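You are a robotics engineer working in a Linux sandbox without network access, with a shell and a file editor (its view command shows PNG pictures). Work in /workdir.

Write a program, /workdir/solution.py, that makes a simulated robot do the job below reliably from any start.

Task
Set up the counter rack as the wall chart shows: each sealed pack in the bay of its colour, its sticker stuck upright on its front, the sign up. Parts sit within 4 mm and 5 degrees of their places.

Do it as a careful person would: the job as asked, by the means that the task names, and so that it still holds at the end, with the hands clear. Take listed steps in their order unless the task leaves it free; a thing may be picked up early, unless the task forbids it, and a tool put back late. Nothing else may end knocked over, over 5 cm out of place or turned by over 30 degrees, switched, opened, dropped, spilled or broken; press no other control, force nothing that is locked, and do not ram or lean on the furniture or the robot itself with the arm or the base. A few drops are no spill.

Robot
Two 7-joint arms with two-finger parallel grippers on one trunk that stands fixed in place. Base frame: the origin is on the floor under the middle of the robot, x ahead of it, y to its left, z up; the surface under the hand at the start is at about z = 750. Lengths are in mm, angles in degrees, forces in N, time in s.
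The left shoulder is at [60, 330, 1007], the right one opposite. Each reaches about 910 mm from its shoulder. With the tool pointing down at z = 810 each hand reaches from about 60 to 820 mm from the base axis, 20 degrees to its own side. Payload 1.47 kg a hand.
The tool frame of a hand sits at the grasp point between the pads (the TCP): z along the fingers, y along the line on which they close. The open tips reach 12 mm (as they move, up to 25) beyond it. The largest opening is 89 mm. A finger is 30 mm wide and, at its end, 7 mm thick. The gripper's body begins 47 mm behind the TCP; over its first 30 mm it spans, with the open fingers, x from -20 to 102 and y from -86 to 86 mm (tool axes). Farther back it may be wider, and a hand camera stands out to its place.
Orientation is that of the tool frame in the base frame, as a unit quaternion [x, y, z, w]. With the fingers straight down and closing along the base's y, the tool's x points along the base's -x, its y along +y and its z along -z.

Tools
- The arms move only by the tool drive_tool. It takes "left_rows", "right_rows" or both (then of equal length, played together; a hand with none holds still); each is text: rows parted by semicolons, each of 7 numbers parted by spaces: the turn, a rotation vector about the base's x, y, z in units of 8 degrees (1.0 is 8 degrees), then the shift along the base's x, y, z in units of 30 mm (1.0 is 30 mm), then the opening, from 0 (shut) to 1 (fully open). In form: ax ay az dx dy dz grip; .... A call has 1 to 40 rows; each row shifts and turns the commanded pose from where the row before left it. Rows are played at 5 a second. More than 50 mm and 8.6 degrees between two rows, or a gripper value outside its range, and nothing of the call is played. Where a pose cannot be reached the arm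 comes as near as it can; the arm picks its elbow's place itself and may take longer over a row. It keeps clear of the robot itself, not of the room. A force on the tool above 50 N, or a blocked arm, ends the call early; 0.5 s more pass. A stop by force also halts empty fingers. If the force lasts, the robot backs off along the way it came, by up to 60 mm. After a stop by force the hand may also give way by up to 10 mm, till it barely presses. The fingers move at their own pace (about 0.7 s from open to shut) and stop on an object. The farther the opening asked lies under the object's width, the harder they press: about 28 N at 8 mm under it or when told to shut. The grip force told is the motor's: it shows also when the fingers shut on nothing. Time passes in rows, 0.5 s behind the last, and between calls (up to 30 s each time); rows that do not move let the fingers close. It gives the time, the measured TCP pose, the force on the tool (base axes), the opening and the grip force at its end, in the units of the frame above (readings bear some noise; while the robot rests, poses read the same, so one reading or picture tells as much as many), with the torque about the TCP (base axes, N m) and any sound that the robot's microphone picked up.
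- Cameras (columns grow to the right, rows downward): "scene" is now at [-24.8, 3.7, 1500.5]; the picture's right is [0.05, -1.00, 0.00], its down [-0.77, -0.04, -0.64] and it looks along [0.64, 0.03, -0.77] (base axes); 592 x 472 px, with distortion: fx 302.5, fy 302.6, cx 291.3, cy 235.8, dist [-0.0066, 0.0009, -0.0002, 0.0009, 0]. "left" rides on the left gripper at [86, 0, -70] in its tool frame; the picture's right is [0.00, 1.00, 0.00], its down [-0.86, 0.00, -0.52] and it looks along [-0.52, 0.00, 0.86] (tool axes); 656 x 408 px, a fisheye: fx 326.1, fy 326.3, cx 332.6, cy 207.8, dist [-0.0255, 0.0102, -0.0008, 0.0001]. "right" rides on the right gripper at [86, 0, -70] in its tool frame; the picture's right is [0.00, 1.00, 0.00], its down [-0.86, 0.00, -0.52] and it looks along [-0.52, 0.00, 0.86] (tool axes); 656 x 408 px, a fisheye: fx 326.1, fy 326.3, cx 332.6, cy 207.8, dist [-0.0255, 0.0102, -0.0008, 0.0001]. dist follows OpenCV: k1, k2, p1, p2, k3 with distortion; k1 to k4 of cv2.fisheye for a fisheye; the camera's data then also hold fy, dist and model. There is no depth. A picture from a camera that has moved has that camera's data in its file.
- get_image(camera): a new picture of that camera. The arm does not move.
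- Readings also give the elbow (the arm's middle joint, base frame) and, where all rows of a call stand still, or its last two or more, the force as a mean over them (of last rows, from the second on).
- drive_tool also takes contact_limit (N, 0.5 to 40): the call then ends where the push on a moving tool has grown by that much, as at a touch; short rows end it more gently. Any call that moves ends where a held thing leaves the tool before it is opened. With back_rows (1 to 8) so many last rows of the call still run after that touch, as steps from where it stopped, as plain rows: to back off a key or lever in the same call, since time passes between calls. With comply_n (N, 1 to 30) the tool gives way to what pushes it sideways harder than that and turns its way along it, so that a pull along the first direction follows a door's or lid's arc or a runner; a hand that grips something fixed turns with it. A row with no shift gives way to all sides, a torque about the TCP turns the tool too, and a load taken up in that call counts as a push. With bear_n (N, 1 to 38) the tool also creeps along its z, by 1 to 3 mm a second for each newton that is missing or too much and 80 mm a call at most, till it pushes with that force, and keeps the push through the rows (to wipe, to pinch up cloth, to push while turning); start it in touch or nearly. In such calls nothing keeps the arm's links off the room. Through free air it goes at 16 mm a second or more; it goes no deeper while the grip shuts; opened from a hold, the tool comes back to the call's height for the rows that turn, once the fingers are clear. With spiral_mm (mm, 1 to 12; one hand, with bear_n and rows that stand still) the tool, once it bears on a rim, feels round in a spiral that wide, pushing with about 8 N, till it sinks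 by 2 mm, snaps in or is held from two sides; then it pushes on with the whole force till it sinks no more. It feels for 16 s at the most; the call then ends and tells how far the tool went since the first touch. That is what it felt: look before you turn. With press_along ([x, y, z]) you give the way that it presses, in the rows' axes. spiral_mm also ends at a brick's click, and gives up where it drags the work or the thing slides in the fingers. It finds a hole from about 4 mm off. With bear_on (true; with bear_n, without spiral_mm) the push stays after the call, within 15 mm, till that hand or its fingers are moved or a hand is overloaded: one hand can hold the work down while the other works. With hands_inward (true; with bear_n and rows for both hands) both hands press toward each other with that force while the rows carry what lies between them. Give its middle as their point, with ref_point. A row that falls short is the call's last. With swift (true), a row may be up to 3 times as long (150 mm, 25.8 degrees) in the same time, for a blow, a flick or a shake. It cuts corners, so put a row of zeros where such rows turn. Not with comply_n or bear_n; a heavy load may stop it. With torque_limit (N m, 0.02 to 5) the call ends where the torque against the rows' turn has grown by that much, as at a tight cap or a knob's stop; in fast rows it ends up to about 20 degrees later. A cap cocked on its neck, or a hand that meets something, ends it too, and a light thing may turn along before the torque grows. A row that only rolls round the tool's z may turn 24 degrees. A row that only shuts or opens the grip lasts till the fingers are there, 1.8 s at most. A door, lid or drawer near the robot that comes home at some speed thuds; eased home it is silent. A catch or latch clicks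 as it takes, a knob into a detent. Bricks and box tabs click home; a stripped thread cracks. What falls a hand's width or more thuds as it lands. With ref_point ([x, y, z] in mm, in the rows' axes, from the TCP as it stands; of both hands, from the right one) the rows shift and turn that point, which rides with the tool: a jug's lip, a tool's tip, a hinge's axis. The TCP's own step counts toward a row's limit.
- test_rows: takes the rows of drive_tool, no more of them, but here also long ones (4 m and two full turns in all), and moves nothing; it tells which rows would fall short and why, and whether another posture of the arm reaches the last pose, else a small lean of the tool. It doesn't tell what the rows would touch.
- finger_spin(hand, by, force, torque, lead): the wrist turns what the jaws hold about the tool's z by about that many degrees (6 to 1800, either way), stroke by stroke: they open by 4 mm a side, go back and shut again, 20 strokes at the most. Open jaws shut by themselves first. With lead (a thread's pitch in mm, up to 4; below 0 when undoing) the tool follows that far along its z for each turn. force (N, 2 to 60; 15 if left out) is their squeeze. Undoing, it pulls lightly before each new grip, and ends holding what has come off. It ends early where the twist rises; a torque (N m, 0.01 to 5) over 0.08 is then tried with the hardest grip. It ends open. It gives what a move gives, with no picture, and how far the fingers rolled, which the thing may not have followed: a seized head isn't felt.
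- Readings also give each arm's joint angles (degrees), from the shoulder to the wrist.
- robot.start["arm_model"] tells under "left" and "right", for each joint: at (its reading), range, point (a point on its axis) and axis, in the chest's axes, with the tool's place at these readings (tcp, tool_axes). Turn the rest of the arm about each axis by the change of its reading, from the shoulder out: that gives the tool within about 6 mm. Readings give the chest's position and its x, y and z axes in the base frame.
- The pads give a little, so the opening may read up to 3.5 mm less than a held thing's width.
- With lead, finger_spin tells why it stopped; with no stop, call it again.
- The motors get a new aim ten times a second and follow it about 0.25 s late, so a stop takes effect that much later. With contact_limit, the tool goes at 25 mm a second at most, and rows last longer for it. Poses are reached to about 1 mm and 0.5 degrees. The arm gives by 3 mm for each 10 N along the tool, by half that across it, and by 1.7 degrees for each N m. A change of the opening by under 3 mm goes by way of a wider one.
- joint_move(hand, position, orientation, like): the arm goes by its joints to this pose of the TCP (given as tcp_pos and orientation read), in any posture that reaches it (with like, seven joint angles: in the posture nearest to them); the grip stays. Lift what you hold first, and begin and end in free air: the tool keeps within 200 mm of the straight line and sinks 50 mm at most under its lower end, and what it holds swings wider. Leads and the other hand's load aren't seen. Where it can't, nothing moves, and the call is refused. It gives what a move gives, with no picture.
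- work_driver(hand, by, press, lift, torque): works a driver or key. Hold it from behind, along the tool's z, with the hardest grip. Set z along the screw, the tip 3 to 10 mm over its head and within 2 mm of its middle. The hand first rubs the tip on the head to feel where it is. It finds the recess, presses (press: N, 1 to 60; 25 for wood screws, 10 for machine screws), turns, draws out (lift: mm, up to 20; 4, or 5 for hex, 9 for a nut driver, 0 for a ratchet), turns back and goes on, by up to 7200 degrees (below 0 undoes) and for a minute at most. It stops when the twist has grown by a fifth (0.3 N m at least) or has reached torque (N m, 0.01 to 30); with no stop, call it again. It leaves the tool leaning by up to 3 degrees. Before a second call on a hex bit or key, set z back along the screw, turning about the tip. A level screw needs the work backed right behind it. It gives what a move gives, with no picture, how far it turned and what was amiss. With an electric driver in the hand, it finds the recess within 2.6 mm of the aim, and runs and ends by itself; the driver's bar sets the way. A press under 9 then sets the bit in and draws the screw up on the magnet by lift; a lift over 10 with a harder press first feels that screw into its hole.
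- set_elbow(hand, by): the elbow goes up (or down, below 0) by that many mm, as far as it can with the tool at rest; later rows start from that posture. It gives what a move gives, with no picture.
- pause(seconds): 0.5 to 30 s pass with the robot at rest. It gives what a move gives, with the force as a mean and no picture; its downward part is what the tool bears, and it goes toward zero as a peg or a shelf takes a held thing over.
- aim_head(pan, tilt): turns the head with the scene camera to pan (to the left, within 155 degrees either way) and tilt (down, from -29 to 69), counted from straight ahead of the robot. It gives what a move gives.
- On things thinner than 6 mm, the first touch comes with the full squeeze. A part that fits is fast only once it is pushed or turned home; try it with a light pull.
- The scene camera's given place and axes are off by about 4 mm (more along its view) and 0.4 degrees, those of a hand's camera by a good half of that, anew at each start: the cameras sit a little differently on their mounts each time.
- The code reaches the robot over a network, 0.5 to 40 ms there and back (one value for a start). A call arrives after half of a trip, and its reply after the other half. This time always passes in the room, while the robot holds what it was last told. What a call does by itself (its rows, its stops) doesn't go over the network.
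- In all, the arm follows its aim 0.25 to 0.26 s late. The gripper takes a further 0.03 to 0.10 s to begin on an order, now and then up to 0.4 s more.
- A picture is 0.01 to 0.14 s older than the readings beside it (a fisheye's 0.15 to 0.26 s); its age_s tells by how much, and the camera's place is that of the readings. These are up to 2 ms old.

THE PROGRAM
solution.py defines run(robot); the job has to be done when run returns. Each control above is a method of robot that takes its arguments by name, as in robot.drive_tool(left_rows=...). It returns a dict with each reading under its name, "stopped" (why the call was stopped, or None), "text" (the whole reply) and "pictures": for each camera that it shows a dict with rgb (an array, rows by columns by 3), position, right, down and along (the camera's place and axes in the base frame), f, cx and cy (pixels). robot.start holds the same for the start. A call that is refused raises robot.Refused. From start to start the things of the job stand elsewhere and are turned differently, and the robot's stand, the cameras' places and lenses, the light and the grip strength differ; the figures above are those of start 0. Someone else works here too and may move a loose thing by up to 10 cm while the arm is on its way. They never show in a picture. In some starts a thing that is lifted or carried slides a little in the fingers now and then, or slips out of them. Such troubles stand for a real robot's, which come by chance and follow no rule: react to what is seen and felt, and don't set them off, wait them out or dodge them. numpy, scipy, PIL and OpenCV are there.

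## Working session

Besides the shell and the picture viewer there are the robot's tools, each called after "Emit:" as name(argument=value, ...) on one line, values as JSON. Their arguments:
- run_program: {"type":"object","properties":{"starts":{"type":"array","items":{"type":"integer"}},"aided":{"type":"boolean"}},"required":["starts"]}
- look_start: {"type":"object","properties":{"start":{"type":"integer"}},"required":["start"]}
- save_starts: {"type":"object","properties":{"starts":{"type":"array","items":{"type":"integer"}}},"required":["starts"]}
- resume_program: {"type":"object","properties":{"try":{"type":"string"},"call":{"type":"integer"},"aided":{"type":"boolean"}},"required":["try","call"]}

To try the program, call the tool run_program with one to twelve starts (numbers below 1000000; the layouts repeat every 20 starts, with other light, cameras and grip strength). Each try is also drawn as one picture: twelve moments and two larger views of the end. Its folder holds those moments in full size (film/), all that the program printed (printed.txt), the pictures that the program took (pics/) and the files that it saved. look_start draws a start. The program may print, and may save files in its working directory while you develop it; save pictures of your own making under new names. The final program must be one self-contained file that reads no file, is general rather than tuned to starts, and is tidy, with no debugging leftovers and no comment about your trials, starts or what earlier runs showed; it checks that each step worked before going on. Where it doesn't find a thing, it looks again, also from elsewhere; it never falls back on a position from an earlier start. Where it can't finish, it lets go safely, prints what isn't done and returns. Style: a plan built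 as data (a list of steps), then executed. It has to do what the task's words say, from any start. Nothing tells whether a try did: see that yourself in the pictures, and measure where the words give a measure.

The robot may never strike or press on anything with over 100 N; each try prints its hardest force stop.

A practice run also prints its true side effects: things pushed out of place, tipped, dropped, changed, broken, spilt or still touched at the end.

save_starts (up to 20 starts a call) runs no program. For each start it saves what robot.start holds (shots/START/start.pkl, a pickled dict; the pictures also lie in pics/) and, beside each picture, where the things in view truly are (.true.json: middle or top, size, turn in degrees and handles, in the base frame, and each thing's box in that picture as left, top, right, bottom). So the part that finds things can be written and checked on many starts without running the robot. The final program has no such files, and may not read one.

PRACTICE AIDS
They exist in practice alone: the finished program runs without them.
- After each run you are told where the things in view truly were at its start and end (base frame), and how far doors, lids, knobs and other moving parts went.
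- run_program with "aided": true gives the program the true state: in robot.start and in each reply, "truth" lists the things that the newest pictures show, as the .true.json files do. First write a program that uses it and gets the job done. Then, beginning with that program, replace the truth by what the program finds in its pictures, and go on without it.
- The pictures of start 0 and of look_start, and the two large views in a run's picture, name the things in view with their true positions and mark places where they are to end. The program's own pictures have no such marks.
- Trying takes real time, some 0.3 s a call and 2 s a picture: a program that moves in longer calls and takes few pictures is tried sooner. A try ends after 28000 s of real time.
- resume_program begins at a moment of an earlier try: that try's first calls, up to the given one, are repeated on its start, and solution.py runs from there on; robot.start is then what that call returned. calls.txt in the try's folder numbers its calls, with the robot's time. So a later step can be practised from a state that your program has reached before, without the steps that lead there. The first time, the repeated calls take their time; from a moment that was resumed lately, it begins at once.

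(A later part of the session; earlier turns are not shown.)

```bash
cd /workdir && cat src/e_cell.py src/f_parts.py
```

```text
# ---------------------------------------------------------------- the work cell: what is where, and how to get about

TABLE_SOLID = Box(Pose(), (0, -1500, 0), (1500, 1500, TABLE))
SURVEY_SPOTS = {"right": [(440, -300, 1070)], "left": [(440, 30, 1070), (440, 320, 1070)]}
SURVEY_SHIFTS = [(0, 0, 0), (70, 70, -20), (30, -70, 0)]


class Cell:
    def __init__(self, robot):
        readings = dict(robot.start)
        self.hands = {side: Hand(robot, side, readings) for side in ("right", "left")}
        self.rack, self.sign, self.stand, self.bowl, self.posts = Rack(), Sign(), Stand(), Bowl(), [Post(), Post()]
        self.packs = {flavour: Pack(flavour) for flavour in FLAVOURS}
        self.stickers = {flavour: Sticker(flavour) for flavour in FLAVOURS}
        self.things = [self.rack, self.sign, self.stand, self.bowl, *self.packs.values(), *self.posts]
        self.footprints, self.survey_shifts = np.empty((0, 2)), itertools.cycle(SURVEY_SHIFTS)

    def other(self, hand):
        return self.hands["left" if hand.side == "right" else "right"]

    def obstacles(self, *but):
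        return [solid for thing in self.things if thing not in but for solid in thing.solids()]

    def is_on_table(self, point):
        """Whether the point lies well within the ground on which things have been seen."""
        return (ConvexHull(self.footprints).equations @ (*point[:2], 1)).max() < -20

    # seeing

    def look(self, hand):
        picture = hand.picture()
        hands = [solid.carried(hand.pose) for solid in hand_solids(hand.width)[:8]] + self.other(hand).solids()
        if hand.mount_error is None:
            error, quality = mount_error_from(picture, hand.width)
            hand.mount_error = error if quality > 0.6 else Pose()
            hand.table_colour = View(picture).without(hands).table_colour()
        return View(picture, hand.mount_error, hand.table_colour).without(hands)

    def unblocked(self, views, thing):
        """The views without whatever stands in front of the thing; for a post, also without the rack, whose wood is like its own."""
        if thing is self.rack:
            return [view.without(self.obstacles(thing)) for view in views]
        points, alike = thing.pose(0.7 * skin_of(thing.shape, 30)), self.rack.solids() if thing in self.posts else []
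        sights = [np.linspace(points, view.pose.p, 50).reshape(-1, 3) for view in views]
        return [view.without(alike + [solid for solid in self.obstacles(thing) if room(sight, [solid]) < -1])
                for view, sight in zip(views, sights)]

    def put(self, thing, pose):
        """Notes a thing's pose. What sits in the rack goes with the rack."""
        thing.pose = pose
        for part in self.things:
            if part.place:
                part.pose = self.rack.pose * part.place

    def find(self, thing, views, area, least_merit=0):
        """Seeks the thing within the area, clear of all others."""
        others = self.obstacles(thing, *[part for part in self.things if part.place])
        for pose, merit in thing.sightings(views, area):
            if merit > least_merit and room(pose(skin_of(thing.shape)), others) > -5:
                self.put(thing, pose)
                return True
        return False

    def recognise(self, thing, views):
        """Notes just where a thing stands, if that is about where it did. Gives the merit."""
        pose, merit = thing.judge(self.unblocked(views, thing), thing.pose)
        if merit:
            self.put(thing, pose)
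        return merit

    def track(self, thing, views):
        """Finds a thing again: where it was, or where someone has moved it."""
        merit, nearby = self.recognise(thing, views), np.r_[thing.pose.p[:2] - 130, thing.pose.p[:2] + 130]
        return merit > 0.6 or self.find(thing, self.unblocked(views, thing), nearby, 1.3 * merit) or merit > 0

    def track_neighbours(self, thing, views):
        for other in self.things:
            if other not in (thing, self.rack) and other.pose and not other.place:
                clear = self.unblocked(views, other)
                if other.shown(clear) > 0.8 and other.likeness(clear, other.pose) < other.least_likeness:
                    self.track(other, views)

    def track_rack(self, views):
        """Notes where just the rack stands, while a part is on its way to it."""
        if not self.recognise(self.rack, views):
            raise Trouble("the rack isn't where it was")

    def survey(self):
        """Looks over the whole table, and again from other spots while something is missing."""
        for _ in SURVEY_SHIFTS:
            shift, views = next(self.survey_shifts), []
            for side, hand in self.hands.items():
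                for spot in SURVEY_SPOTS[side]:
                    self.go(hand, Pose(np.add(spot, shift), DOWN), opening=FULL_OPENING)
                    views.append(self.look(hand))
                self.park(hand)
            if self.find_rack(views) and self.find_loose_things(views):
                return
        if not self.rack.bays:
            raise Trouble("the rack and its bays aren't to be seen")

    def find_rack(self, views):
        rack = self.rack
        if not (rack.pose and self.track(rack, views) or self.find(rack, views, WORK_AREA)):
            return False
        rack.bays = rack.bays or rack.read_bays(views)
        return bool(rack.bays and self.recognise(rack, views))

    def find_loose_things(self, views):
        """Tells whether all were seen. One that wasn't still counts as standing where it last did."""
        loose = [thing for thing in self.things if thing is not self.rack and not thing.place]
        lost = {thing: thing.pose for thing in loose if not (thing.pose and self.track(thing, views))}
        for thing in lost:
            thing.pose = None
        found = [self.find(thing, [view.without(self.obstacles()) for view in views], WORK_AREA) for thing in lost]
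        for thing, pose in lost.items():
            thing.pose = thing.pose or pose
        self.footprints = np.vstack([self.footprints, skin_of(self.obstacles(self.bowl), 100)[:, :2]])
        return all(found)

    def refit(self, thing, views, grasp_point):
        """Finds a held thing that may have slid or turned between the pads. Gives its pose and how well that fits."""
        views, pivot = self.unblocked(views, thing), Pose(thing.pose.inverse()(grasp_point))
        edges = [thing.edges(view, thing.pose) for view in views]

        def merit(poses):
            points = np.array([pose(thing.pattern.points) for pose in poses])
            support = sum(edge_support(view, poses, lines, 1.6) + thing.pattern.stands_out(view, points) for view, lines in zip(views, edges))
            return support - 0.002 * np.array([np.hypot(*pose.gap(thing.pose)) for pose in poses])

        slides = np.array(list(itertools.product(*[range(-21 * free, 21 * free + 1, 3) for free in thing.play])))
        poses = [(thing.pose * pivot).nudged(slide) * pivot.inverse() for slide in slides]
        merits, guesses = merit(poses), [thing.pose]
        for _ in range(4):
            guesses.append(poses[merits.argmax()])
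            merits[np.linalg.norm(slides - slides[merits.argmax()], axis=1) < 8] = -np.inf
        freedom = np.where(thing.play, 15, (0.7, 1, 1, 0.5, 0.5, 0.5))
        poses, fits = zip(*[thing.fit(views, guess, freedom, reaches=(5, 4, 3, 2, 2, 2)) for guess in guesses])
        best = np.argmax(merit(poses) + fits)
        return poses[best], fits[best]

    # getting about

    def clearance(self, hand, skin, poses, *but):
        return room(np.vstack([pose(skin) for pose in poses]), self.obstacles(hand.load, *but))

    def go(self, hand, *path, opening):
        """Takes the hand to path[0], in a posture from which it can follow the rest of the path."""
        goal, (joints, strain) = path[0], hand.arm.posture(path)
        if joints is None:
            raise Trouble(f"the {hand.side} arm can't reach that far")
        skin, straight = skin_of(hand_solids(max(opening, hand.width)), 20), between([hand.aim, goal], 30, 15)
        room_at_ends = self.clearance(hand, skin, [hand.aim, goal])
        hand.opening = hand.opening if hand.load else opening
        if (self.clearance(hand, skin, straight) >= min(30, room_at_ends - 1)
                and hand.arm.follow([*straight, *path], hand.joints) < strain + 20 and hand.reaches([*straight, *path])):
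            return hand.move(goal, step=35)
        height = max([TABLE + 150, *skin_of([TABLE_SOLID, *self.obstacles()], 3000)[:, 2]]) + 125
        if hand.aim.p[2] < height - 5:
            hand.move(hand.aloft(hand.aim, height, hand.joints)[0], step=35)
        hand.swing(*hand.aloft(goal, height, joints))
        if hand.aim.gap(goal)[0] > 1:
            hand.move(goal, step=35)

    def park(self, hand):
        spot = Pose((330, 0, 1080) + 560 * hand.outward, DOWN)
        if hand.pose.gap(spot)[0] > 20:
            self.go(hand, spot, opening=hand.opening)

    def routes(self, skin, start, end, *but):
        """Ways from above start to above end: turning the short or the long way round, straight or bowed toward the robot."""
        for bow, winding in itertools.product((0, 120), (0, -np.sign(rotvec(end.R @ start.R.T)[2]))):
            corners = [start.toward(end, k / 4) for k in range(5)]
            corners = [Pose(pose.p - bow * np.sin(k * np.pi / 4) * X, turn(Z, 90 * k * winding) @ pose.R) for k, pose in enumerate(corners)]
            yield self.lifted(skin, [start] + between(corners, 16, 8), *but)

    def carry(self, hand, goal):
        """Takes the hand and what it holds to above the goal, by the route that is easiest on the arm."""
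        routes = self.routes(hand.skin(), hand.aim, goal, hand.load)
        hand.move(*min(routes, key=lambda route: hand.arm.follow([*route[::4], goal], hand.joints) + len(route) / 4), step=16)

    def lifted(self, skin, poses, *but):
        """The poses, raised into one arch that passes over everything."""
        obstacles, heights = [TABLE_SOLID, *self.obstacles(*but)], []
        for pose in poses:
            points, lift = pose(skin), 0
            while (lack := 20 - room(points + lift * Z, obstacles)) > 0:
                lift += lack + 4
            heights.append(pose.p[2] + lift)
        heights = ndimage.maximum_filter1d(heights, 5)
        heights = np.minimum(np.maximum.accumulate(heights), np.maximum.accumulate(heights[::-1])[::-1])
        return [pose.shifted((height - pose.p[2]) * Z) for pose, height in zip(poses, heights)]


# ---------------------------------------------------------------- putting parts into the rack

TOLERANCE = np.array([4.0, 5.0])
HOVER = 70 * Z
HALF_TURN = Pose(R=turn(Z, 180))
SOCKET_ALONG, SOCKET_BACK, SOCKET_FLOOR, SIGN_HEIGHT = 120.0, 45.0, 12.0, 190.0
NUDGES = [(0, 0, 0), (0, 0, 0), (2, 0, 0), (-2, 0, 0), (0, -2, 0), (0, 2, 0)]

# A way to fit a part: by which hand, with the tool's pose on the part, and with the part's place in the rack.
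Way = namedtuple("Way", "thing side grasp place")

# The openings to reach for a part, to squeeze it, while it is held, and to let it go; whether the other hand's camera
# helps; how far short of its place it may stop; and the way in, as offsets from its place in the rack's axes.
Handling = namedtuple("Handling", "opening squeeze width release watched slack entry")
HANDLING = {Pack: Handling(66, 48, 56, 64, False, 4, [Rack.backrest.R @ p for p in ((0, 42, 14), (0, 29, 1.7), (0, -0.5, 1.7))]),
            Post: Handling(32, 0, 14, 30, True, 15, [130 * Z, 45 * Z, -10 * Z]),
            Sign: Handling(42, 0, 23, 45, True, 5, [45 * Z, 26 * Z, -2 * Z])}


def corner_drop(lean):
    """How far a leaning finger's lower corner lies under the middle of its tip."""
    return 15 * np.sin(np.radians(lean))


def pack_ways(cell):
    packs = sorted((pack for pack in cell.packs.values() if pack.pose), key=lambda pack: pack.pose.p[0])
    return [Way(pack, side, leaning_grasp((0, -8, corner_drop(lean) - 10.5), Y, lean, 55), cell.rack.seat(pack.flavour))
            for pack in packs for side in ("left", "right") for lean in (30, 20, 40, 12)]


def post_ways(cell, along):
    sides = ("left", "right") if along < 0 else ("right", "left")
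    return [Way(post, side, end * leaning_grasp((50, 0, corner_drop(lean) - 5), X, lean, 14),
                Pose((along, SOCKET_BACK, SOCKET_FLOOR + 85), axes_from(-X, Y) if side == "left" else axes_from(X, -Y)) * end)
            for side in sides for lean in (45, 35) for post in cell.posts for end in (Pose(), HALF_TURN)]


def sign_ways(cell):
    return [Way(cell.sign, side, end * leaning_grasp((0, 0, 26 - depth), toward, lean, 23), Pose((0, SOCKET_BACK, SIGN_HEIGHT)) * end)
            for side, toward in (("right", X), ("left", -X)) for lean, depth in ((45, 28), (50, 22), (35, 30)) for end in (Pose(), HALF_TURN)]


class Fitter:
    """Takes parts from the table and fits them into the rack."""

    def __init__(self, cell):
        self.cell, self.taken_from = cell, None

    def install(self, ways_of, *arguments):
        """Fits one more part, by any of the ways that ways_of(cell, *arguments) gives."""
        cell = self.cell
        ways = [way for way in ways_of(cell, *arguments) if way.thing.pose and not way.thing.place]
        if not ways:
            raise Trouble("the part isn't to be seen")
        hand, way, route = self.approach(ways)
        self.taken_from = way.thing.pose
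        self.grasp(hand, way, 0.85 * HOVER)
        hand.move(*route, self.entry(way)[0] * way.grasp, step=16)
        eyes = [hand, self.watcher(hand, way)] if HANDLING[type(way.thing)].watched else [hand]
        for _ in range(3):
            self.insert(hand, way, eyes)
            self.let_go(hand)
            if self.sits_right(way, eyes):
                way.thing.place = way.place
                return
            self.grasp(hand, way, -55 * hand.aim.z)
            self.draw_out(hand, way)
        raise Trouble(f"the {way.thing.name} doesn't come to sit right")

    # planning

    def entry(self, way, nudge=(0, 0, 0)):
        """The part's poses on its way in."""
        return [self.cell.rack.pose * way.place.shifted(offset + nudge) for offset in HANDLING[type(way.thing)].entry]

    def room_to_grasp(self, way, pose):
        skin = skin_of(hand_solids(HANDLING[type(way.thing)].opening), 10)
        descent = [(pose * way.grasp).shifted(share * HOVER) for share in (0, 0.2, 0.5, 1)]
        return self.cell.clearance(self.cell.hands[way.side], skin, descent, way.thing)

    def routes(self, way, pose):
        """The routes by which the arm can bring the part from a pose, each with its cost and the tool's whole path."""
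        arm, free = self.cell.hands[way.side].arm, self.room_to_grasp(way, pose)
        pick, entry = pose * way.grasp, [part * way.grasp for part in self.entry(way)]
        if free < 4 or arm.posture([pick.shifted(HOVER), pick])[1] > 80:
            return
        skin = np.vstack([skin_of(hand_solids(HANDLING[type(way.thing)].width), 25), way.grasp.inverse()(skin_of(way.thing.shape))])
        for route in self.cell.routes(skin, pick, entry[0], way.thing):
            path = [pick.shifted(HOVER), pick, *thinned(route, 2 + len(route) // 4), *entry]
            cost = arm.posture(path)[1] + 6 * max(0, 8 - free)
            if cost < 80:
                yield cost, route, path

    def plan(self, ways):
        """The first way that leaves room for the hand and is easy on the arm, else the easiest one; with its route and path."""
        best, least = None, np.inf
        for way in ways:
            for cost, route, path in self.routes(way, way.thing.pose):
                if cost < least:
                    best, least = (way, route, path), cost
                if least < 20:
                    return best
        return best

    def plan_drag(self, ways):
        """A hand, a hemmed-in part, and the path by which a fingertip slides it to where it can be grasped."""
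        cell = self.cell
        lying = [way for way in ways if way.thing.draggable and way.thing.pose.p[2] < TABLE + way.thing.height + 3]
        for length, way, bearing in itertools.product((30, 50, 75, 100), lying, range(0, 360, 30)):
            thing, by, hand = way.thing, length * turn(Z, bearing) @ X, cell.hands[way.side]
            skin, end = skin_of(thing.shape), thing.pose.shifted(by)
            hemmed = min(8, cell.clearance(hand, skin, [thing.pose], thing))
            if (cell.is_on_table(end.p) and cell.clearance(hand, skin, between([thing.pose, end], 10, 10), thing) > hemmed
                    and self.room_to_grasp(way, end) > 12 and any(cost < 50 for cost, *_ in self.routes(way, end))):
                for roll in range(0, 360, 90):
                    touch = thing.pose * thing.draggable * flat(0, 0, -tip_reach(0), roll)
                    path = [touch.shifted(HOVER), touch, touch.shifted(by)]
                    if cell.clearance(hand, skin_of(hand_solids(0)), path, thing) > 5 and hand.arm.posture(path)[1] < 60:
                        return hand, thing, path
        raise Trouble(f"there is no way to grasp the {ways[0].thing.name}")

    # picking up

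    def hover(self, hand, thing, path, opening):
        """Brings the hand to the path's start. Tells whether a close look shows the part where it was taken to be."""
        cell, planned = self.cell, thing.pose
        cell.park(cell.other(hand))
        cell.go(hand, *path, opening=opening)
        views = [cell.look(hand)]
        if not cell.track(thing, views):
            raise Trouble(f"the {thing.name} isn't where it was")
        cell.track_neighbours(thing, views)
        return max(thing.pose.gap(planned)) < 8

    def drag(self, hand, thing, path):
        if not self.hover(hand, thing, path, 0):
            return
        touch, by = thing.pose * thing.draggable * Pose(-tip_reach(0) * Z), path[2].p - path[1].p
        if hand.feel(Pose(touch.p + 4 * Z, hand.aim.R)):
            hand.press(-Z)
        if abs(hand.pose.p[2] - touch.p[2]) < 4:
            hand.press(-Z, hand.aim.shifted(by))
            thing.pose = thing.pose.shifted(by)
        hand.move(hand.aim.shifted(HOVER), step=12)
        if not self.cell.track(thing, [self.cell.look(hand)]):
            raise Trouble(f"the {thing.name} isn't where it was pushed")

    def approach(self, ways):
        """Brings a hand over a part that it can grasp and carry to its place."""
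        for _ in range(8):
            plan = self.plan(ways)
            if not plan:
                self.drag(*self.plan_drag(ways))
                continue
            way, route, path = plan
            hand = self.cell.hands[way.side]
            if self.hover(hand, way.thing, path, HANDLING[type(way.thing)].opening) and self.room_to_grasp(way, way.thing.pose) > 2:
                if hand.reaches(path):
                    return hand, way, route
                ways = [other for other in ways if other is not way] or ways
        raise Trouble(f"the {ways[0].thing.name} can't be approached")

    def grasp(self, hand, way, offset):
        """Comes at the part from that offset, looks once more, and takes hold."""
        thing, handling, pick = way.thing, HANDLING[type(way.thing)], way.thing.pose * way.grasp
        hand.move(pick.shifted(offset), step=10)
        if hand.feel(pick) and self.lies_between_fingers(hand, thing):
            hand.grip(handling.squeeze)
        if not self.holds(hand, thing):
            hand.grip(handling.opening)
            hand.move(hand.aim.shifted(offset), step=10)
            raise Trouble(f"the fingers didn't get round the {thing.name}")
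        hand.load, hand.hold = thing, way.grasp.inverse()

    def lies_between_fingers(self, hand, thing):
        pose, fit = thing.fit(self.cell.unblocked([self.cell.look(hand)], thing), thing.pose, (3, 3, 0, 0, 0, 3))
        return fit > 0.25 and pose.gap(thing.pose)[0] < 7

    @staticmethod
    def holds(hand, thing):
        return abs(hand.width - HANDLING[type(thing)].width + 1) < 3.5

    # fitting

    def watcher(self, holder, way):
        """Turns the free hand's camera on the part, from where it leaves the holding arm room. Gives that hand."""
        hand, entry = self.cell.other(holder), self.entry(way)
        target = entry[1].p - 35 * Z
        for aside, distance in ((0.3, 300), (0.7, 320), (0.1, 350), (1.2, 370)):
            pose = viewpoint(target, self.cell.rack.pose.R @ (aside * hand.outward[1], 1, -0.45 * np.hypot(aside, 1)), distance)
            if hand.arm.posture([pose])[1] < 80:
                self.cell.go(hand, pose, opening=FULL_OPENING)
                if holder.reaches([part * holder.hold.inverse() for part in entry]):
                    return hand
        raise Trouble(f"the {hand.side} hand finds no place to watch from")

    def measure(self, hand, eyes):
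        """Sees where the rack stands, and how the part sits in the fingers."""
        cell, thing = self.cell, hand.load
        if not self.holds(hand, thing):
            raise Trouble(f"the {thing.name} has left the fingers")
        views = [cell.look(eye) for eye in eyes]
        cell.track_rack(views)
        pose, fit = cell.refit(thing, views, hand.pose.p)
        if fit > 0.3:
            thing.pose, hand.hold = pose, hand.pose.inverse() * pose

    def insert(self, hand, way, eyes):
        """Feels the part in, with a look before each leg. Where it catches, it tries again a little to the side."""
        for nudge in NUDGES:
            for leg in (0, 1):
                self.measure(hand, eyes)
                entry = self.entry(way, nudge)
                if not hand.feel(*[part * hand.hold.inverse() for part in entry[leg:leg + 2]], step=4):
                    break
            short = (way.thing.pose.p - (self.cell.rack.pose * way.place).p) @ unit(entry[1].p - entry[2].p)
            if short < HANDLING[type(way.thing)].slack and self.holds(hand, way.thing):
                return
            self.draw_out(hand, way)
        raise Trouble(f"the {way.thing.name} won't go in")

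    def draw_out(self, hand, way):
        first, second, last = self.entry(way)
        out = unit(second.p - last.p)
        hand.move(hand.aim.shifted(out * max(0, (second.p - way.thing.pose.p) @ out)), first * hand.hold.inverse(), step=8)

    def let_go(self, hand):
        thing, hand.load = hand.load, None
        hand.grip(HANDLING[type(thing)].release)
        hand.back_off(55)

    def sits_right(self, way, eyes):
        """Notes how the part sits, and tells whether that is its place. In doubt, it also looks from higher up."""
        cell, thing, views = self.cell, way.thing, []
        for again in (False, True, True):
            if again:
                eyes[-1].drive(eyes[-1].aim.shifted(45 * Z) * Pose(-15 * Z))
            views += [cell.look(eye) for eye in eyes]
            cell.recognise(cell.rack, views)
            thing.pose = place = cell.rack.pose * way.place
            pose, fit = cell.refit(thing, views, place.p)
            thing.pose = pose if fit > thing.least_fit else None
            if thing.pose and all(pose.gap(place) < TOLERANCE):
                return True
        if not thing.pose:
            raise Trouble(f"the {thing.name} isn't seen in its place")
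        return False

    def put_down(self, hand):
        """Lays the held part back where it was taken from; one that has fallen must be sought anew."""
        cell, thing = self.cell, hand.load
        if not self.holds(hand, thing):
            thing.pose = hand.load = None
            return
        cell.park(cell.other(hand))
        goal = self.taken_from * hand.hold.inverse()
        cell.carry(hand, goal)
        hand.feel(goal)
        self.let_go(hand)
        thing.pose = self.taken_from
```

```bash
cd /workdir && cat src/g_stickers.py src/z_run.py; cat devtail.py; cat mk.sh ed.py dev.py; cat tmp/st.py tmp/c3.py
```

```text
# ---------------------------------------------------------------- sticking the stickers on

class Labeller:
    """The right hand peels a sticker off by its free top third, the tab, and lays its foot on the pack.

    The left hand's fingertip pins the foot while the right one lets go, and then dabs the rest down."""
    TAB, FOOT, HANGING = Pose((0, 22 / 3, 0)), (-6, -15.5), 88 / 3

    def __init__(self, cell):
        self.cell, self.right, self.left, self.taken_from = cell, cell.hands["right"], cell.hands["left"], None
        along = turn(Z, -20) @ -Y
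        self.pinch = Pose((5, 3.2 + corner_drop(20), 0) - tip_reach(0) * along, axes_from(along, Z))

    def stick(self, sticker):
        cell, right, left = self.cell, self.right, self.left
        face = self.face(sticker)
        paths = {angle: [tab * self.pinch for tab in self.laying(face, angle)] for angle in range(40, 61, 5)}
        angle = min(paths, key=lambda angle: right.arm.posture(paths[angle])[1] + 2 * angle)
        waiting = self.fingertip(face, *self.FOOT, 12) * Pose(-110 * Z)
        cell.go(left, waiting, waiting * Pose(120 * Z), opening=0)
        self.fetch(sticker, paths[angle])
        cell.carry(right, paths[angle][0])
        right.move(paths[angle][0], step=16)
        self.measure(sticker)
        self.lay(self.face(sticker), angle)
        left.move(waiting)
        self.check(sticker)

    # poses

    def face(self, sticker):
        """The sticker's place on its pack."""
        pack = self.cell.packs[sticker.flavour]
        return self.cell.rack.pose * pack.place * Pose(13 * Z)

    def laying(self, face, angle):
        """The tab's poses while the sticker is laid, at an angle to the face: over it, touching, and with its foot flat."""
        touching = turn(X, angle) @ (0, self.HANGING, 0) - 22 * Y
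        return [face * Pose(point, turn(X, angle)) for point in (touching + 12 * Z, touching, (0, 5.6, 7))]

    @staticmethod
    def fingertip(face, x, y, height):
        """The left tool's pose with the edge of its shut fingertips at that point over the face."""
        along = turn(Z, -15) @ turn(Y, -60) @ -Z
        axes = axes_from(along, np.cross(along, Z))
        return face * Pose((x, y, height) - axes @ (-15, 0, tip_reach(0)), axes)

    # fetching

    def fetch(self, sticker, onward):
        """Gets the sticker into the right hand, in a posture from which that can follow the onward path."""
        if self.find_on_liner(sticker):
            self.peel(sticker, onward)
        elif self.right.load is sticker:
            sticker.on_liner = False
            self.cell.go(self.right, onward[0].shifted(HOVER), *onward, opening=0)
        else:
            raise Trouble(f"the {sticker.name} isn't on its stand")

    def find_on_liner(self, sticker):
        cell, stand, hand = self.cell, self.cell.stand, self.right
        if not stand.pose:
            raise Trouble("the sticker stand isn't to be seen")
        sticker.on_liner = True
        for along in ((0, 1, -1.1), (0.2, 1, -0.9), (-0.2, 1, -1.3)):
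            before = stand.pose
            cell.go(hand, viewpoint((before * stand.liner).p, before.R @ along, 220), opening=40)
            views = [cell.look(hand).without(sticker.solids() if hand.load else [])]
            if cell.track(stand, views) and stand.pose.gap(before)[0] < 40:
                row = [stand.pose * stand.liner * Pose((x, y, 0)) for x in range(-90, 91, 2) for y in (-3, 0, 3)]
                pose, likeness = sticker.seek(views, row)
                pose, fit = sticker.fit(views, pose, (4, 2, 2, 0, 0, 0))
                if likeness > 0.3 and fit > 0.5:
                    sticker.pose, hand.load = pose, None
                    return True
        return False

    def peel(self, sticker, onward):
        cell, hand = self.cell, self.right
        pinch = sticker.pose * self.TAB * Pose(0.7 * Z, turn(X, 30)) * self.pinch
        peeled = pinch.shifted(sticker.pose.R @ (0, -3, 20))
        cell.go(hand, pinch * Pose(-45 * Z), pinch, pinch.shifted(100 * Z), *onward, opening=20)
        pose, fit = sticker.fit(cell.unblocked([cell.look(hand)], cell.stand), sticker.pose, (2, 2, 2, 0, 0, 0))
        if fit > 0.4 and pose.gap(sticker.pose)[0] < 4 and hand.feel(pinch, step=6):
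            hand.grip(0)
        if hand.width > 2.5:
            hand.grip(20)
            raise Trouble(f"the fingers didn't get round the {sticker.name}")
        sticker.on_liner, self.taken_from = False, [peeled, pinch]
        hand.load, hand.hold = sticker, (self.TAB * Pose(1.2 * Y) * self.pinch).inverse()
        hand.move(peeled, step=3)

    def put_back(self):
        """Lays the held sticker back on its liner."""
        hand = self.right
        self.cell.go(hand, self.taken_from[0].shifted(HOVER), *self.taken_from, opening=0)
        hand.feel(*self.taken_from)
        hand.load = None
        hand.grip(20)

    # sticking

    def measure(self, sticker):
        """Sees where the rack stands, and how the sticker sits in the fingers."""
        views = [self.cell.look(self.left)]
        self.cell.track_rack(views)
        pose = self.spot(sticker, views, sticker.pose)
        if not pose:
            raise Trouble(f"the {sticker.name} isn't seen in the fingers")
        self.right.hold = self.right.pose.inverse() * pose

    def spot(self, sticker, views, near):
        """The sticker's pose in the plane of a pose near it, or None. If need be, the left hand looks again."""
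        slides = [near * flat(x, y, 0, angle) for x, y, angle in grid(range(-12, 13, 2), range(-12, 13, 2), range(-24, 25, 4))]
        for again in (False, True):
            if again:
                self.left.move(self.left.aim.shifted(25 * near.z))
                views = [self.cell.look(self.left)]
            pose, likeness = sticker.seek(views, slides)
            pose, fit = sticker.fit(views, pose, (4, 4, 0, 0, 0, 4), reaches=(6, 4, 3, 2))
            if likeness > 0.2 and fit > 0.5:
                return pose
        return None

    def lay(self, face, angle):
        right, left = self.right, self.left
        right.move(*[tab * (right.hold * self.TAB).inverse() for tab in self.laying(face, angle)], step=3)
        left.move(self.fingertip(face, *self.FOOT, 12) * Pose(-20 * Z))
        left.move(self.fingertip(face, *self.FOOT, 12), self.fingertip(face, *self.FOOT, 3), step=4)
        left.press(-face.z, bear_on=True)
        right.load = None
        right.grip(8)
        right.move(right.aim.shifted(6 * face.y + face.z), right.aim.shifted(22 * face.y + face.z), step=2.5)
        right.back_off(60)
        left.aim = left.pose
        for y in (0, 15):
            left.move(left.aim.shifted(4 * face.z), self.fingertip(face, -2, y, 4), step=5)
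            left.press(-face.z)
        left.move(left.aim.shifted(12 * face.z))

    def check(self, sticker):
        """A sticker that is stuck can't be set again, so one that sits off its place is only told."""
        views = [self.cell.look(self.left)]
        self.cell.recognise(self.cell.rack, views)
        pose = self.spot(sticker, views, self.face(sticker))
        if not pose:
            raise Trouble(f"the {sticker.name} isn't seen on its pack")
        gap = pose.gap(self.face(sticker))
        if any(gap > TOLERANCE):
            print(f"The {sticker.name} sits {gap[0]:.0f} mm and {gap[1]:.0f} degrees off its place.")


# ---------------------------------------------------------------- the job

Step = namedtuple("Step", "title action arguments")
TRIES = 5


class Job:
    def __init__(self, robot):
        self.troubles = (Trouble, robot.Refused)
        self.cell = Cell(robot)
        self.fitter, self.labeller = Fitter(self.cell), Labeller(self.cell)

    def plan(self):
        """The chart's steps in its order. Of the packs, whichever can be grasped comes next."""
        install, stick = self.fitter.install, self.labeller.stick
        return [Step("find the rack and the parts", self.cell.survey, ()),
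                *[Step(f"seat the {nth} pack", install, (pack_ways,)) for nth in ("first", "second", "third", "last")],
                *[Step(f"stick on the {sticker.name}", stick, (sticker,)) for sticker in self.cell.stickers.values()],
                Step("stand the left post", install, (post_ways, -SOCKET_ALONG)),
                Step("stand the right post", install, (post_ways, SOCKET_ALONG)),
                Step("put up the sign", install, (sign_ways,))]

    def clear_hands(self):
        """Lays down a held part and takes both hands out of the way."""
        for hand in self.cell.hands.values():
            hand.aim = hand.pose
            if type(hand.load) not in HANDLING and hand.pose.p[2] < TABLE + 200:
                hand.drive(hand.aim * Pose(-40 * Z), step=8)
        for hand in self.cell.hands.values():
            if type(hand.load) in HANDLING:
                self.fitter.put_down(hand)
        for hand in self.cell.hands.values():
            self.cell.park(hand)

    def let_go_of_all(self):
        if type(self.labeller.right.load) is Sticker:
            self.labeller.put_back()
        self.clear_hands()

    def carry_out(self, step, afresh=True):
        """Tells whether the step got done. With `afresh`, each new try begins with clear hands and a new survey."""
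        for attempt in range(TRIES):
            try:
                if attempt and afresh:
                    self.clear_hands()
                    self.cell.survey()
                step.action(*step.arguments)
                return True
            except self.troubles as trouble:
                print(f"{step.title}: {trouble}")
        return False


def run(robot):
    job = Job(robot)
    steps = job.plan()
    while steps and job.carry_out(steps[0]):
        steps.pop(0)
    last = Step("take the hands clear", job.let_go_of_all, ())
    if not job.carry_out(last, afresh=False):
        steps.append(last)
    for step in steps:
        print(f"Not done: {step.title}")


import pickle, time, traceback
np.set_printoptions(suppress=True,precision=1,linewidth=200)
LOG=open('log.txt','w',buffering=1)
TIMES={}
def log(*a): print(*a,file=LOG)
NAMES={'tart':'tart','pillow':'pillow biscuit','berry':'berry biscuit','matcha':'matcha biscuit'}
def tname(th):
    if isinstance(th,Pack): return 'sealed %s pack'%NAMES[th.flavour.name]
    if isinstance(th,Sticker): return NAMES[th.flavour.name]+' sticker'
    return {'rack':'counter rack','sign':'shop sign','post':'sign post','bowl':'weighing bowl'}.get(th.name,th.name)
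class Spy:
    def __init__(s,r):
        s.r=r; s.start=r.start; s.Refused=r.Refused; s.truth={}; s.n=0; s.last=dict(r.start); s.upd(r.start); s.cell=None; s.views=[]
    def upd(s,rep):
        T={}
        for t in rep.get('truth') or []: T.setdefault(t['name'],[]).append(t)
        for k,v in T.items(): s.truth[k]=(s.n,v)
        s.last.update(rep)
    def __getattr__(s,name):
        def f(**k):
            s.n+=1; t1=time.time()
            try: rep=getattr(s.r,name)(**k); TIMES[name]=TIMES.get(name,0)+time.time()-t1
            except s.Refused as e: log('  #%d'%s.n,name,'REFUSED',e); raise
            s.upd(rep); who='/'.join(f.name for f in traceback.extract_stack()[-5:-1] if f.name not in('move','drive','picture','w','<listcomp>','_note'))
            if name=='get_image':
                c=k['camera']; C=s.cell
                st={'hands':{n:(h.mount_error and (h.mount_error.p,h.mount_error.R),h.table_colour,h.load and h.load.name) for n,h in C.hands.items()},
                    'things':[(t.name,t.pose and (t.pose.p,t.pose.R),t.place and (t.place.p,t.place.R)) for t in C.things+list(C.stickers.values())]}
                pickle.dump((rep['pictures'][c],rep.get('truth'),{a:b for a,b in s.last.items() if a not in('pictures','truth','arm_model')},c,st),open('%03d.pkl'%s.n,'wb'))
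                log('  #%d'%s.n,'pic',c[0],who)
            elif name=='test_rows':
                if 'fall short' in rep['text']: log('  #%d'%s.n,'test',who,rep['text'][:150])
            elif name!='pause':
                h=k.get('hand') or ('left' if 'left_rows' in k else 'right')
                snd=[l for l in rep['text'].split('\n') if 'sound' in l or 'heard' in l]
                log('  #%d'%s.n,name[:5],h[0],who,np.round(rep[h+'_tcp_pos']).astype(int),'F',rep[h+'_wrist_force'],'w',rep[h+'_grip_width'],('STOP '+rep['stopped'][:200].replace('the force on the tool changed by as much as was asked','TOUCH').split('; the commanded')[0]) if rep['stopped'] else '',*snd, np.round(rep[h+'_joint angles']).astype(int) if name=='joint_move' else '')
            return rep
        return f
    def err(s,th,pose,frame=None):
        n,ts=s.truth.get(tname(th),(0,[]))
        if not ts or pose is None or s.n-n>3: return '?'
        c=pose((0,0,{'rack':46,'sticker stand':30,'bowl':34}.get(th.name,0)))
        t=min(ts,key=lambda t:np.linalg.norm(c-t['centre'])); d=(c-t['centre'])@(frame or pose).R
        y=(np.degrees(np.arctan2(pose.x[1],pose.x[0]))-t['yaw']+90)%180-90
        return '%s y%.1f t%.0f/%d'%(d,y,angle_between(pose.z,Z),t['tilt'])
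def wrap(cls,name,after,before=None):
    old=getattr(cls,name)
    def w(self,*a,**k):
        b=before(self,*a,**k) if before else None
        r=old(self,*a,**k); after(self,r,b,*a,**k); return r
    setattr(cls,name,w)
_run=run
def run(robot):
    S=Spy(robot); t0=time.time()
    wrap(Cell,'__init__',lambda c,*a:setattr(S,'cell',c))
    def keep(th,r,b,*a,**k): th.lastfit=r[1]; th.lastpose=r[0]
    wrap(Thing,'fit',keep)
    def like(th,r,b,*a): th.lastlike=r
    wrap(Thing,'likeness',like)
    wrap(Cell,'recognise',lambda c,r,b,th,v:log('E recog',th.name,bool(r),'fit %.2f'%th.lastfit,'like %.2f'%getattr(th,'lastlike',0),'moved',np.array(th.pose.gap(b)),'err',S.err(th,th.pose)),lambda c,th,v:th.pose)
    wrap(Cell,'find',lambda c,r,b,th,*a:log('E find',th.name,r,r and th.pose.p[:2].round(),'err',S.err(th,th.pose)))
    def refitted(c,r,b,th,*a):
        th.lastfit=r[1]; th.lastpose=r[0]
        log('E refit',th.name,'fit %.2f'%r[1],'moved',(th.pose.inverse()*r[0]).p,rotvec(th.pose.R.T@r[0].R),'err',S.err(th,r[0]),'was',S.err(th,th.pose))
    wrap(Cell,'refit',refitted)
    wrap(Fitter,'sits_right',lambda f,r,b,w,v:log('E sits',w.thing.name,r,'fit %.2f'%w.thing.lastfit,np.array(w.thing.pose.gap(f.cell.rack.pose*w.place))))
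    wrap(Fitter,'lies_between_fingers',lambda f,r,b,h,th:log('E between',th.name,r,'fit %.2f'%th.lastfit,np.array(th.lastpose.gap(th.pose)),'err',S.err(th,th.pose)))
    wrap(Labeller,'find_on_liner',lambda f,r,b,th:log('E liner',th.name,r,'fit %.2f'%getattr(th,'lastfit',0),'like %.2f'%getattr(th,'lastseek',0),'err',S.err(th,th.pose)))
    wrap(Sticker,'seek',lambda th,r,*a:setattr(th,'lastseek',r[1]))
    wrap(Labeller,'spot',lambda f,r,b,th,v,near:log('E spot',th.name,bool(r),'fit %.2f'%th.lastfit,'like %.2f'%th.lastseek,'moved',(near.inverse()*th.lastpose).p,rotvec(near.R.T@th.lastpose.R),'err',S.err(th,th.lastpose)))
    wrap(Fitter,'plan',lambda f,r,b,ways:log('E plan',r and (r[0].thing.name,r[0].side,'lean %.0f'%angle_between(r[2][1].z,-Z),len(r[1]))))
    wrap(Fitter,'plan_drag',lambda f,r,b,ways:log('E drag',r[1].name,r[0].side,r[2][2].p-r[2][1].p))
    if 'cheat' in globals(): cheat(S)
    old=Trouble.__init__
    def noisy(self,*a): log('E TROUBLE',*a); old(self,*a)
    Trouble.__init__=noisy
    import builtins
    globals()['print']=lambda *a,**k:(builtins.print(*a,**k) if k else builtins.print('E >>',*a,file=LOG))
    wrap(Job,"carry_out",lambda *a,**k:0,lambda j,st,**k:log('E >>',st.title))
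    try: _run(S)
    except Exception: log('E CRASH',traceback.format_exc()); builtins.print('CRASH')
    finally: log('E END clock',S.last.get('clock'),'calls',S.n,'real %.0f'%(time.time()-t0),'cpu %.0f'%time.process_time(),{k:round(v) for k,v in TIMES.items()})
#!/bin/bash
cd /workdir
if [ -z "$1" ]; then cat src/[a-z]_*.py > solution.py; else cat src/[a-z]_*.py devtail.py "$@" > solution.py; fi
python3 -m py_compile solution.py
def sub(f,a,b):
    f='/workdir/src/'+f if not f.startswith('/') else f
    s=open(f).read(); assert s.count(a)==1,(f,s.count(a),a); open(f,'w').write(s.replace(a,b))
def span(f,a,b,new):
    f='/workdir/src/'+f; s=open(f).read(); i=s.index(a); j=s.index(b,i) if b else len(s); open(f,'w').write(s[:i]+new+s[j:])
import pickle,sys,glob,os,json
for f in sorted(glob.glob('/workdir/src/[a-y]_*.py')): exec(compile(open(f).read(),f,'exec'))
np.set_printoptions(suppress=True,precision=2,linewidth=170)
def load(f): return pickle.load(open(f,'rb'))
def start(s): return load(f'/workdir/shots/{s}/start.pkl')
def mounts(s):
    st=start(s); return {h:mount_error_from(st['pictures'][h],st[h+'_grip_width'])[0] for h in ('left','right')}
def save(f,im,gain=1.0): cv2.imwrite(f,cv2.cvtColor(np.clip(im*float(gain),0,255).astype(np.uint8),cv2.COLOR_RGB2BGR))
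def gridview(v,T,a0,a1,b0,b1,res=0.25,step=10,gain=1.5,label=''):
    a=np.arange(a0,a1,res)+res/2; b=np.arange(b1,b0,-res)-res/2
    P=T(np.stack(np.broadcast_arrays(a[None,:],b[:,None],0),-1))
    im=v.sample(v.rgb,v.project(P),cv2.INTER_CUBIC)
    im=np.clip(im*float(gain),0,255).astype(np.uint8); ov=im.copy()
    for a in range(int(np.ceil(a0/step))*step,int(a1)+1,step):
        x=int(round((a-a0)/res-.5)); cv2.line(ov,(x,0),(x,im.shape[0]),(0,255,255),1)
    for b in range(int(np.ceil(b0/step))*step,int(b1)+1,step):
        y=int(round((b1-b)/res-.5)); cv2.line(ov,(0,y),(im.shape[1],y),(0,255,255),1)
    im=cv2.addWeighted(im,0.75,ov,0.25,0)
    for a in range(int(np.ceil(a0/step/2))*step*2,int(a1)+1,step*2):
        cv2.putText(im,str(a),(int((a-a0)/res)-8,im.shape[0]-3),0,0.38,(255,255,0),1)
    for b in range(int(np.ceil(b0/step/2))*step*2,int(b1)+1,step*2):
        cv2.putText(im,str(b),(0,int((b1-b)/res)+4),0,0.38,(255,255,0),1)
    cv2.putText(im,label,(30,14),0,0.5,(255,255,255),1)
    return im
def tile(ims,cols):
    h=max(i.shape[0] for i in ims); w=max(i.shape[1] for i in ims)
    ims=[np.pad(i,((0,h-i.shape[0]),(0,w-i.shape[1]),(0,0))) for i in ims]
    while len(ims)%cols: ims.append(ims[0]*0)
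    return np.vstack([np.hstack(ims[i:i+cols]) for i in range(0,len(ims),cols)])
def overlay(v,segs,k=2,gain=1.4,crop=None,flip=True,col=(0,255,255)):
    im=np.clip(cv2.resize(v.rgb,None,fx=k,fy=k,interpolation=cv2.INTER_CUBIC)*gain,0,255).astype(np.uint8); U=[]
    for a,b in segs:
        uv=(v.project(np.linspace(a,b,12))+.5)*k-.5; U.append(uv)
        cv2.polylines(im,[np.round(np.clip(uv,-5000,5000)*8).astype(np.int32)],False,col,1,cv2.LINE_AA,3)
    if crop and U:
        U=np.vstack(U); lo=np.maximum(U.min(0)-crop,0).astype(int); hi=(U.max(0)+crop).astype(int); im=im[lo[1]:hi[1],lo[0]:hi[0]]
    return np.ascontiguousarray(im[::-1,::-1]) if flip else im
def segs_of(T,e): return [(T(m-h*.8),T(m+h*.8)) for m,h in zip(e.middle,e.half)]
def tri(obs):
    A=np.zeros((3,3)); B=np.zeros(3)
    for v,uv in obs:
        d=v.rays(uv); M=np.eye(3)-np.outer(d,d); A+=M; B+=M@v.pose.p
    P=np.linalg.solve(A,B)
    return P,np.array([np.linalg.norm(v.project(P)-uv) for v,uv in obs])
def truth(s):
    T={}
    for c in ['scene','left','right']:
        for t in json.load(open(f'/workdir/shots/{s}/pics/000_{c}.true.json'))['things']:
            if not any(u['centre']==t['centre'] for u in T.get(t['name'],[])): T.setdefault(t['name'],[]).append(t)
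    return T
def tpose(t): return flat(*t['centre'],t['yaw'])
NAMES={'tart':'tart','pillow':'pillow biscuit','berry':'berry biscuit','matcha':'matcha biscuit'}
def survey(s):
    D=glob.glob(f'/workdir/runs/*_start{s}/start.pkl')[0][:-10]; st=load(D+'/start.pkl')
    M={h:mount_error_from(st['pictures'][h],st[h+'_grip_width'])[0] for h in ('left','right')}; M['scene']=Pose()
    out={}; T={}
    for tag,h in (('L1','left'),('L2','left'),('R1','right'),('S','scene')):
        p,t,rd=load(glob.glob(f'{D}/*_{tag}.pkl')[0]); out[tag]=(p,M[h],h,rd)
        for x in t or []:
            if not any(np.linalg.norm(np.subtract(u['centre'],x['centre']))<5 for u in T.get(x['name'],[])): T.setdefault(x['name'],[]).append(x)
    return out,T
def _rays(self, pixels):
    xy = (np.asarray(pixels, float) - self.centre) / self.focal
    radius = np.linalg.norm(xy, axis=-1, keepdims=True) + 1e-9
    angle = radius
    for _ in range(6):
        angle = radius / (self._bend(angle) if self.fisheye else 1 + self.dist[0] * angle ** 2)
    angle = angle if self.fisheye else np.arctan(angle)
    return np.concatenate([xy / radius * np.sin(angle), np.cos(angle)], -1) @ self.pose.R.T
View.rays=_rays
def rpose(rd,h): return Pose(rd[h+'_tcp_pos'],Rotation.from_quat(rd[h+'_orientation']).as_matrix())
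def mkview(p,M,h,rd,W=GREY):
    v=View(p,M,W)
    if h=='scene': return v
    w=rd[h+'_grip_width']; return v.without([b.carried(rpose(rd,h)) for b in finger_solids(w)+body_solids(w)[:4]])
def sviews(s):
    o,T=survey(s); W={h:mkview(*o[t]).table_colour() for h,t in (('left','L2'),('right','R1'),('scene','S'))}
    return {t:mkview(*o[t],W[o[t][2]]) for t in o},T
def rec(run,n):
    p,t,rd,c,st=load(glob.glob(f'/workdir/runs/{run}')[0]+'/%03d.pkl'%n); m,W,ld=st['hands'][c]
    o='left' if c=='right' else 'right'
    v=View(p,Pose(*m) if m else Pose(),W); raw=copy.copy(v)
    v=v.without([b.carried(rpose(rd,c)) for b in hand_solids(rd[c+'_grip_width'])[:8]]+[b.carried(rpose(rd,o)) for b in hand_solids(rd[o+'_grip_width'])])
    v.T={}
    for x in t or []: v.T.setdefault(x['name'],[]).append(x)
    v.rd,v.side,v.st=rd,c,st; v.things={}
    for name,po,pl in st['things']: v.things.setdefault(name,[]).append(po and Pose(*po))
    return v
def im8(v,gain=1.2): return np.ascontiguousarray(np.clip(v.rgb[::-1,::-1]*gain,0,255).astype(np.uint8))
def pics(run):
    out=[]; step=''
    for l in open(glob.glob(f'/workdir/runs/{run}')[0]+'/log.txt'):
        if l.startswith('E >>'): step=l[5:].strip()
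        if ' pic ' in l: w=l.split(); out.append((int(w[0][1:]),w[2],w[3],step))
    return out
def truepack(v,k):
    t=v.T['sealed %s pack'%NAMES[k]][0]; return tpose(t)*Pose(R=turn(X,t['tilt']))
import sys,re,glob,numpy as np
from collections import defaultdict
D=defaultdict(list)
num=lambda s:[float(x) for x in re.findall(r'-?\d+\.?\d*',s)]
for f in sorted(sum([glob.glob(f'/workdir/runs/{r}*/log.txt') for r in sys.argv[1:]],[])):
    step=''; who=''; run=f.split('/')[-2][4:].replace('start','')
    for l in open(f):
        if l.startswith('E >>') and ':' not in l: step={'seat':'pack','stick':'stk','stand':'post','put':'sign'}.get(l.split()[2],'surv')
        if ' pic ' in l: who=l.split()[3].split('/')[-2]; n=l.split()[0]
        m=re.match(r'E (recog|refit|between|sits|spot|liner) (.*?) (True |False )?fit (\S+)(.*)',l)
        if not m: continue
        kind,name,ok,fit,rest=m.groups(); name=name.split()[-1]
        like=re.search(r'like (\S+)',rest); e=re.search(r'err \[(.*?)\] y(\S+)',rest); g=re.match(r' \[(.*?)\]',rest)
        err=np.array(num(e.group(1))) if e else None
        if err is not None and name=='post' and kind=='refit': err=err[1:]
        D[(kind,name,step if name=='rack' else '',who)].append((float(fit),float(like.group(1))*float(fit) if like else np.nan,np.linalg.norm(err) if e else np.nan,*(num(g.group(1)) if g else (np.nan,np.nan)),ok=='False ',run+n))
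for k,v in sorted(D.items()):
    a=np.array([x[:6] for x in v],float); s='%-34s n%3d F%d fit %.2f/%.2f'%(' '.join(k),len(a),a[:,5].sum(),a[:,0].min(),np.median(a[:,0]))
    if np.isfinite(a[:,1]).any(): s+=' merit %.2f/%.2f'%(np.nanmin(a[:,1]),np.nanmedian(a[:,1]))
    if np.isfinite(a[:,2]).any(): s+=' err %.1f/%.1f@%s'%(np.nanmedian(a[:,2]),np.nanmax(a[:,2]),v[np.nanargmax(a[:,2])][6])
    if np.isfinite(a[:,3]).any(): s+=' gap %.1f/%.1f ang %.1f/%.1f'%(np.median(a[:,3]),a[:,3].max(),np.median(a[:,4]),a[:,4].max())
    if 'survey' not in k[3] or a[:,5].sum(): print(s)
__name__='x'; exec(open('tmp/v1.py').read())
import re
# pinch pose against the true sticker, per peel
for d in sorted(glob.glob('runs/02[78]_start*')):
    run=d[5:]; L=open(d+'/log.txt').read().split('\n'); out=[]
    for i,l in enumerate(L):
        if 'pic r fetch/peel/look' in l:
            n=int(l.split()[0][1:]); v=rec(run,n); c=cell_of(v); lab=Labeller(c)
            name=[x for x in L[:i] if x.startswith('E liner')][-1].split()[2]
            st=[s for s in c.stickers.values() if s.flavour.name==name][0]
            goal=st.pose*lab.TAB*Pose(0.7*Z,turn(X,30))*lab.pinch*Pose(-45*Z)
            p=rpose(v.rd,'right'); out.append('%s%s'%((p.p-goal.p).round(1),'j' if 'joint' in L[i-2] else ''))
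    print(run[4:],*out)
```

```bash
cd /workdir && cat tmp/v1.py && ls runs | tail -22 && ls runs/028_start46 | head -20 && OMP_NUM_THREADS=1 ./py tmp/c3.py
```

```text
exec(open('dev.py').read()); exec(open('src/z_run.py').read())
class Fake:
    Refused=KeyError
    def __init__(s,st): s.start=st
def cell_of(v):
    c=Cell(Fake(start(0))); c.rack.bays=dict(zip(FLAVOURS,Rack.bay_middles))
    for t,(name,po,pl) in zip(c.things+list(c.stickers.values()),v.st['things']): t.pose=po and Pose(*po); t.place=pl and Pose(*pl)
    return c
def show(v,c,things,k=1.2):
    im=np.clip(cv2.resize(v.rgb*(0.45+0.55*c.unblocked([v],things[0])[0].clear[...,None]),None,fx=k,fy=k,interpolation=cv2.INTER_CUBIC)*1.4,0,255).astype(np.uint8)
    for th in things:
        u=c.unblocked([v],th)[0]; e=th.edges(u,th.pose)
        px,n,vis,found=match_edges(u,th.pose,e,4,th.weakest); p0=u.project(th.pose(e.middle))
        for a,b,s,f in zip(p0,px,vis,found):
            if s or f: cv2.circle(im,tuple(np.round((a+.5)*k).astype(int)),2,(0,255,0) if f and np.linalg.norm(a-b)<2 else (255,255,0) if f else (255,0,0),-1)
    return np.ascontiguousarray(im[::-1,::-1])
if __name__=='__main__':
    ims=[]
    for n in sys.argv[2:]:
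        v=rec(sys.argv[1],int(n)); c=cell_of(v)
        t=v.T['counter rack'][0]; c.put(c.rack,tpose(t).shifted(-46*Z))
        ims.append(show(v,c,[c.rack]+[p for p in c.posts if p.pose and p.pose.p[2]>800]))
    save('tmp/o.png',tile(ims,2))
026_start0
026_start1
026_start10
026_start11
026_start12
026_start18
026_start2
026_start4
027_start41
027_start49
027_start52
027_start55
028_start42
028_start43
028_start44
028_start46
028_start47
028_start48
028_start50
028_start51
028_start52
028_start53
004.pkl
009.pkl
012.pkl
017.pkl
022.pkl
027.pkl
030.pkl
035.pkl
040.pkl
045.pkl
050.pkl
053.pkl
058.pkl
063.pkl
068.pkl
073.pkl
076.pkl
081.pkl
086.pkl
092.pkl
start41 [ 0.7 -0.3 -0.1] [-2.1 -1.9 -1.7]j [-0.3 -0.3  3.2]j [-0.4  1.1  1.3]j
start49 [-1.6 -0.8 -0.5] [0.5 2.6 0.7] [1.1 1.2 1. ] [1.1 1.4 0.2]
start52
start55 [ 0.9 -0.4 -0. ]j [ 0.4  0.3 -0.1]j [-0.9  0.1  0.2]j [-0.5 -0.3 -1.7]j
start42 [ 0.3  0.7 -1.1]j [-0.6  0.6  0.6]j [ 2.3 -1.5 -0.8]j [-0.8  0.7  0. ]j
start43 [-2.   0.8  0.4]j [ 0.5 -0.9  0.2]j [-0.3 -1.  -0.5]j [-1.1  0.7 -0.3]j
start44 [-0.4  1.8 -0.6]j [ 0.9  0.5 -0.3]j [ 0.5 -0.5 -0.8]j [ 0.5 -0.3 -1.1]j
start46 [-0.2 -0.7 -0.3] [-2.2 -1.9 -0.1] [-2.4 -3.5  1.2] [-4.9 -4.2  2.1] [-1.4 -0.1  0.6]
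start47 [ 0.7 -0.4  1.2] [-2.2  1.1 -0.2] [ 1.1 -0.2  1.3] [0.5 1.4 3. ]
start48 [-0.8  1.1  0.6]j [ 0.8 -1.4  1.4]j [1.1 0.6 0.7]j [ 1.8 -0.9  1. ]j
start50 [-0.6 -0.2  0.8]j [-0.9  2.2  1.5]j [1.3 0.  0.3]j [-0.3  1.5  0.9]j
start51 [-0.8 -0.3 -0. ] [-0.1  0.2 -0.5]j [-0.5 -0.2  0.6]j [-0.9 -0.1  1.2]j
start52 [ 0.1 -0.6 -0. ] [-0.7  2.1  0.4] [-1.   3.3  0.8] [-0.9  1.3  3.3]
start53 [-0.1 -0.9 -0.9]j [-1.2  0.3 -0.8]j [ 0.2 -0.8  0.2]j [-0.7 -0.1 -0. ]j
```

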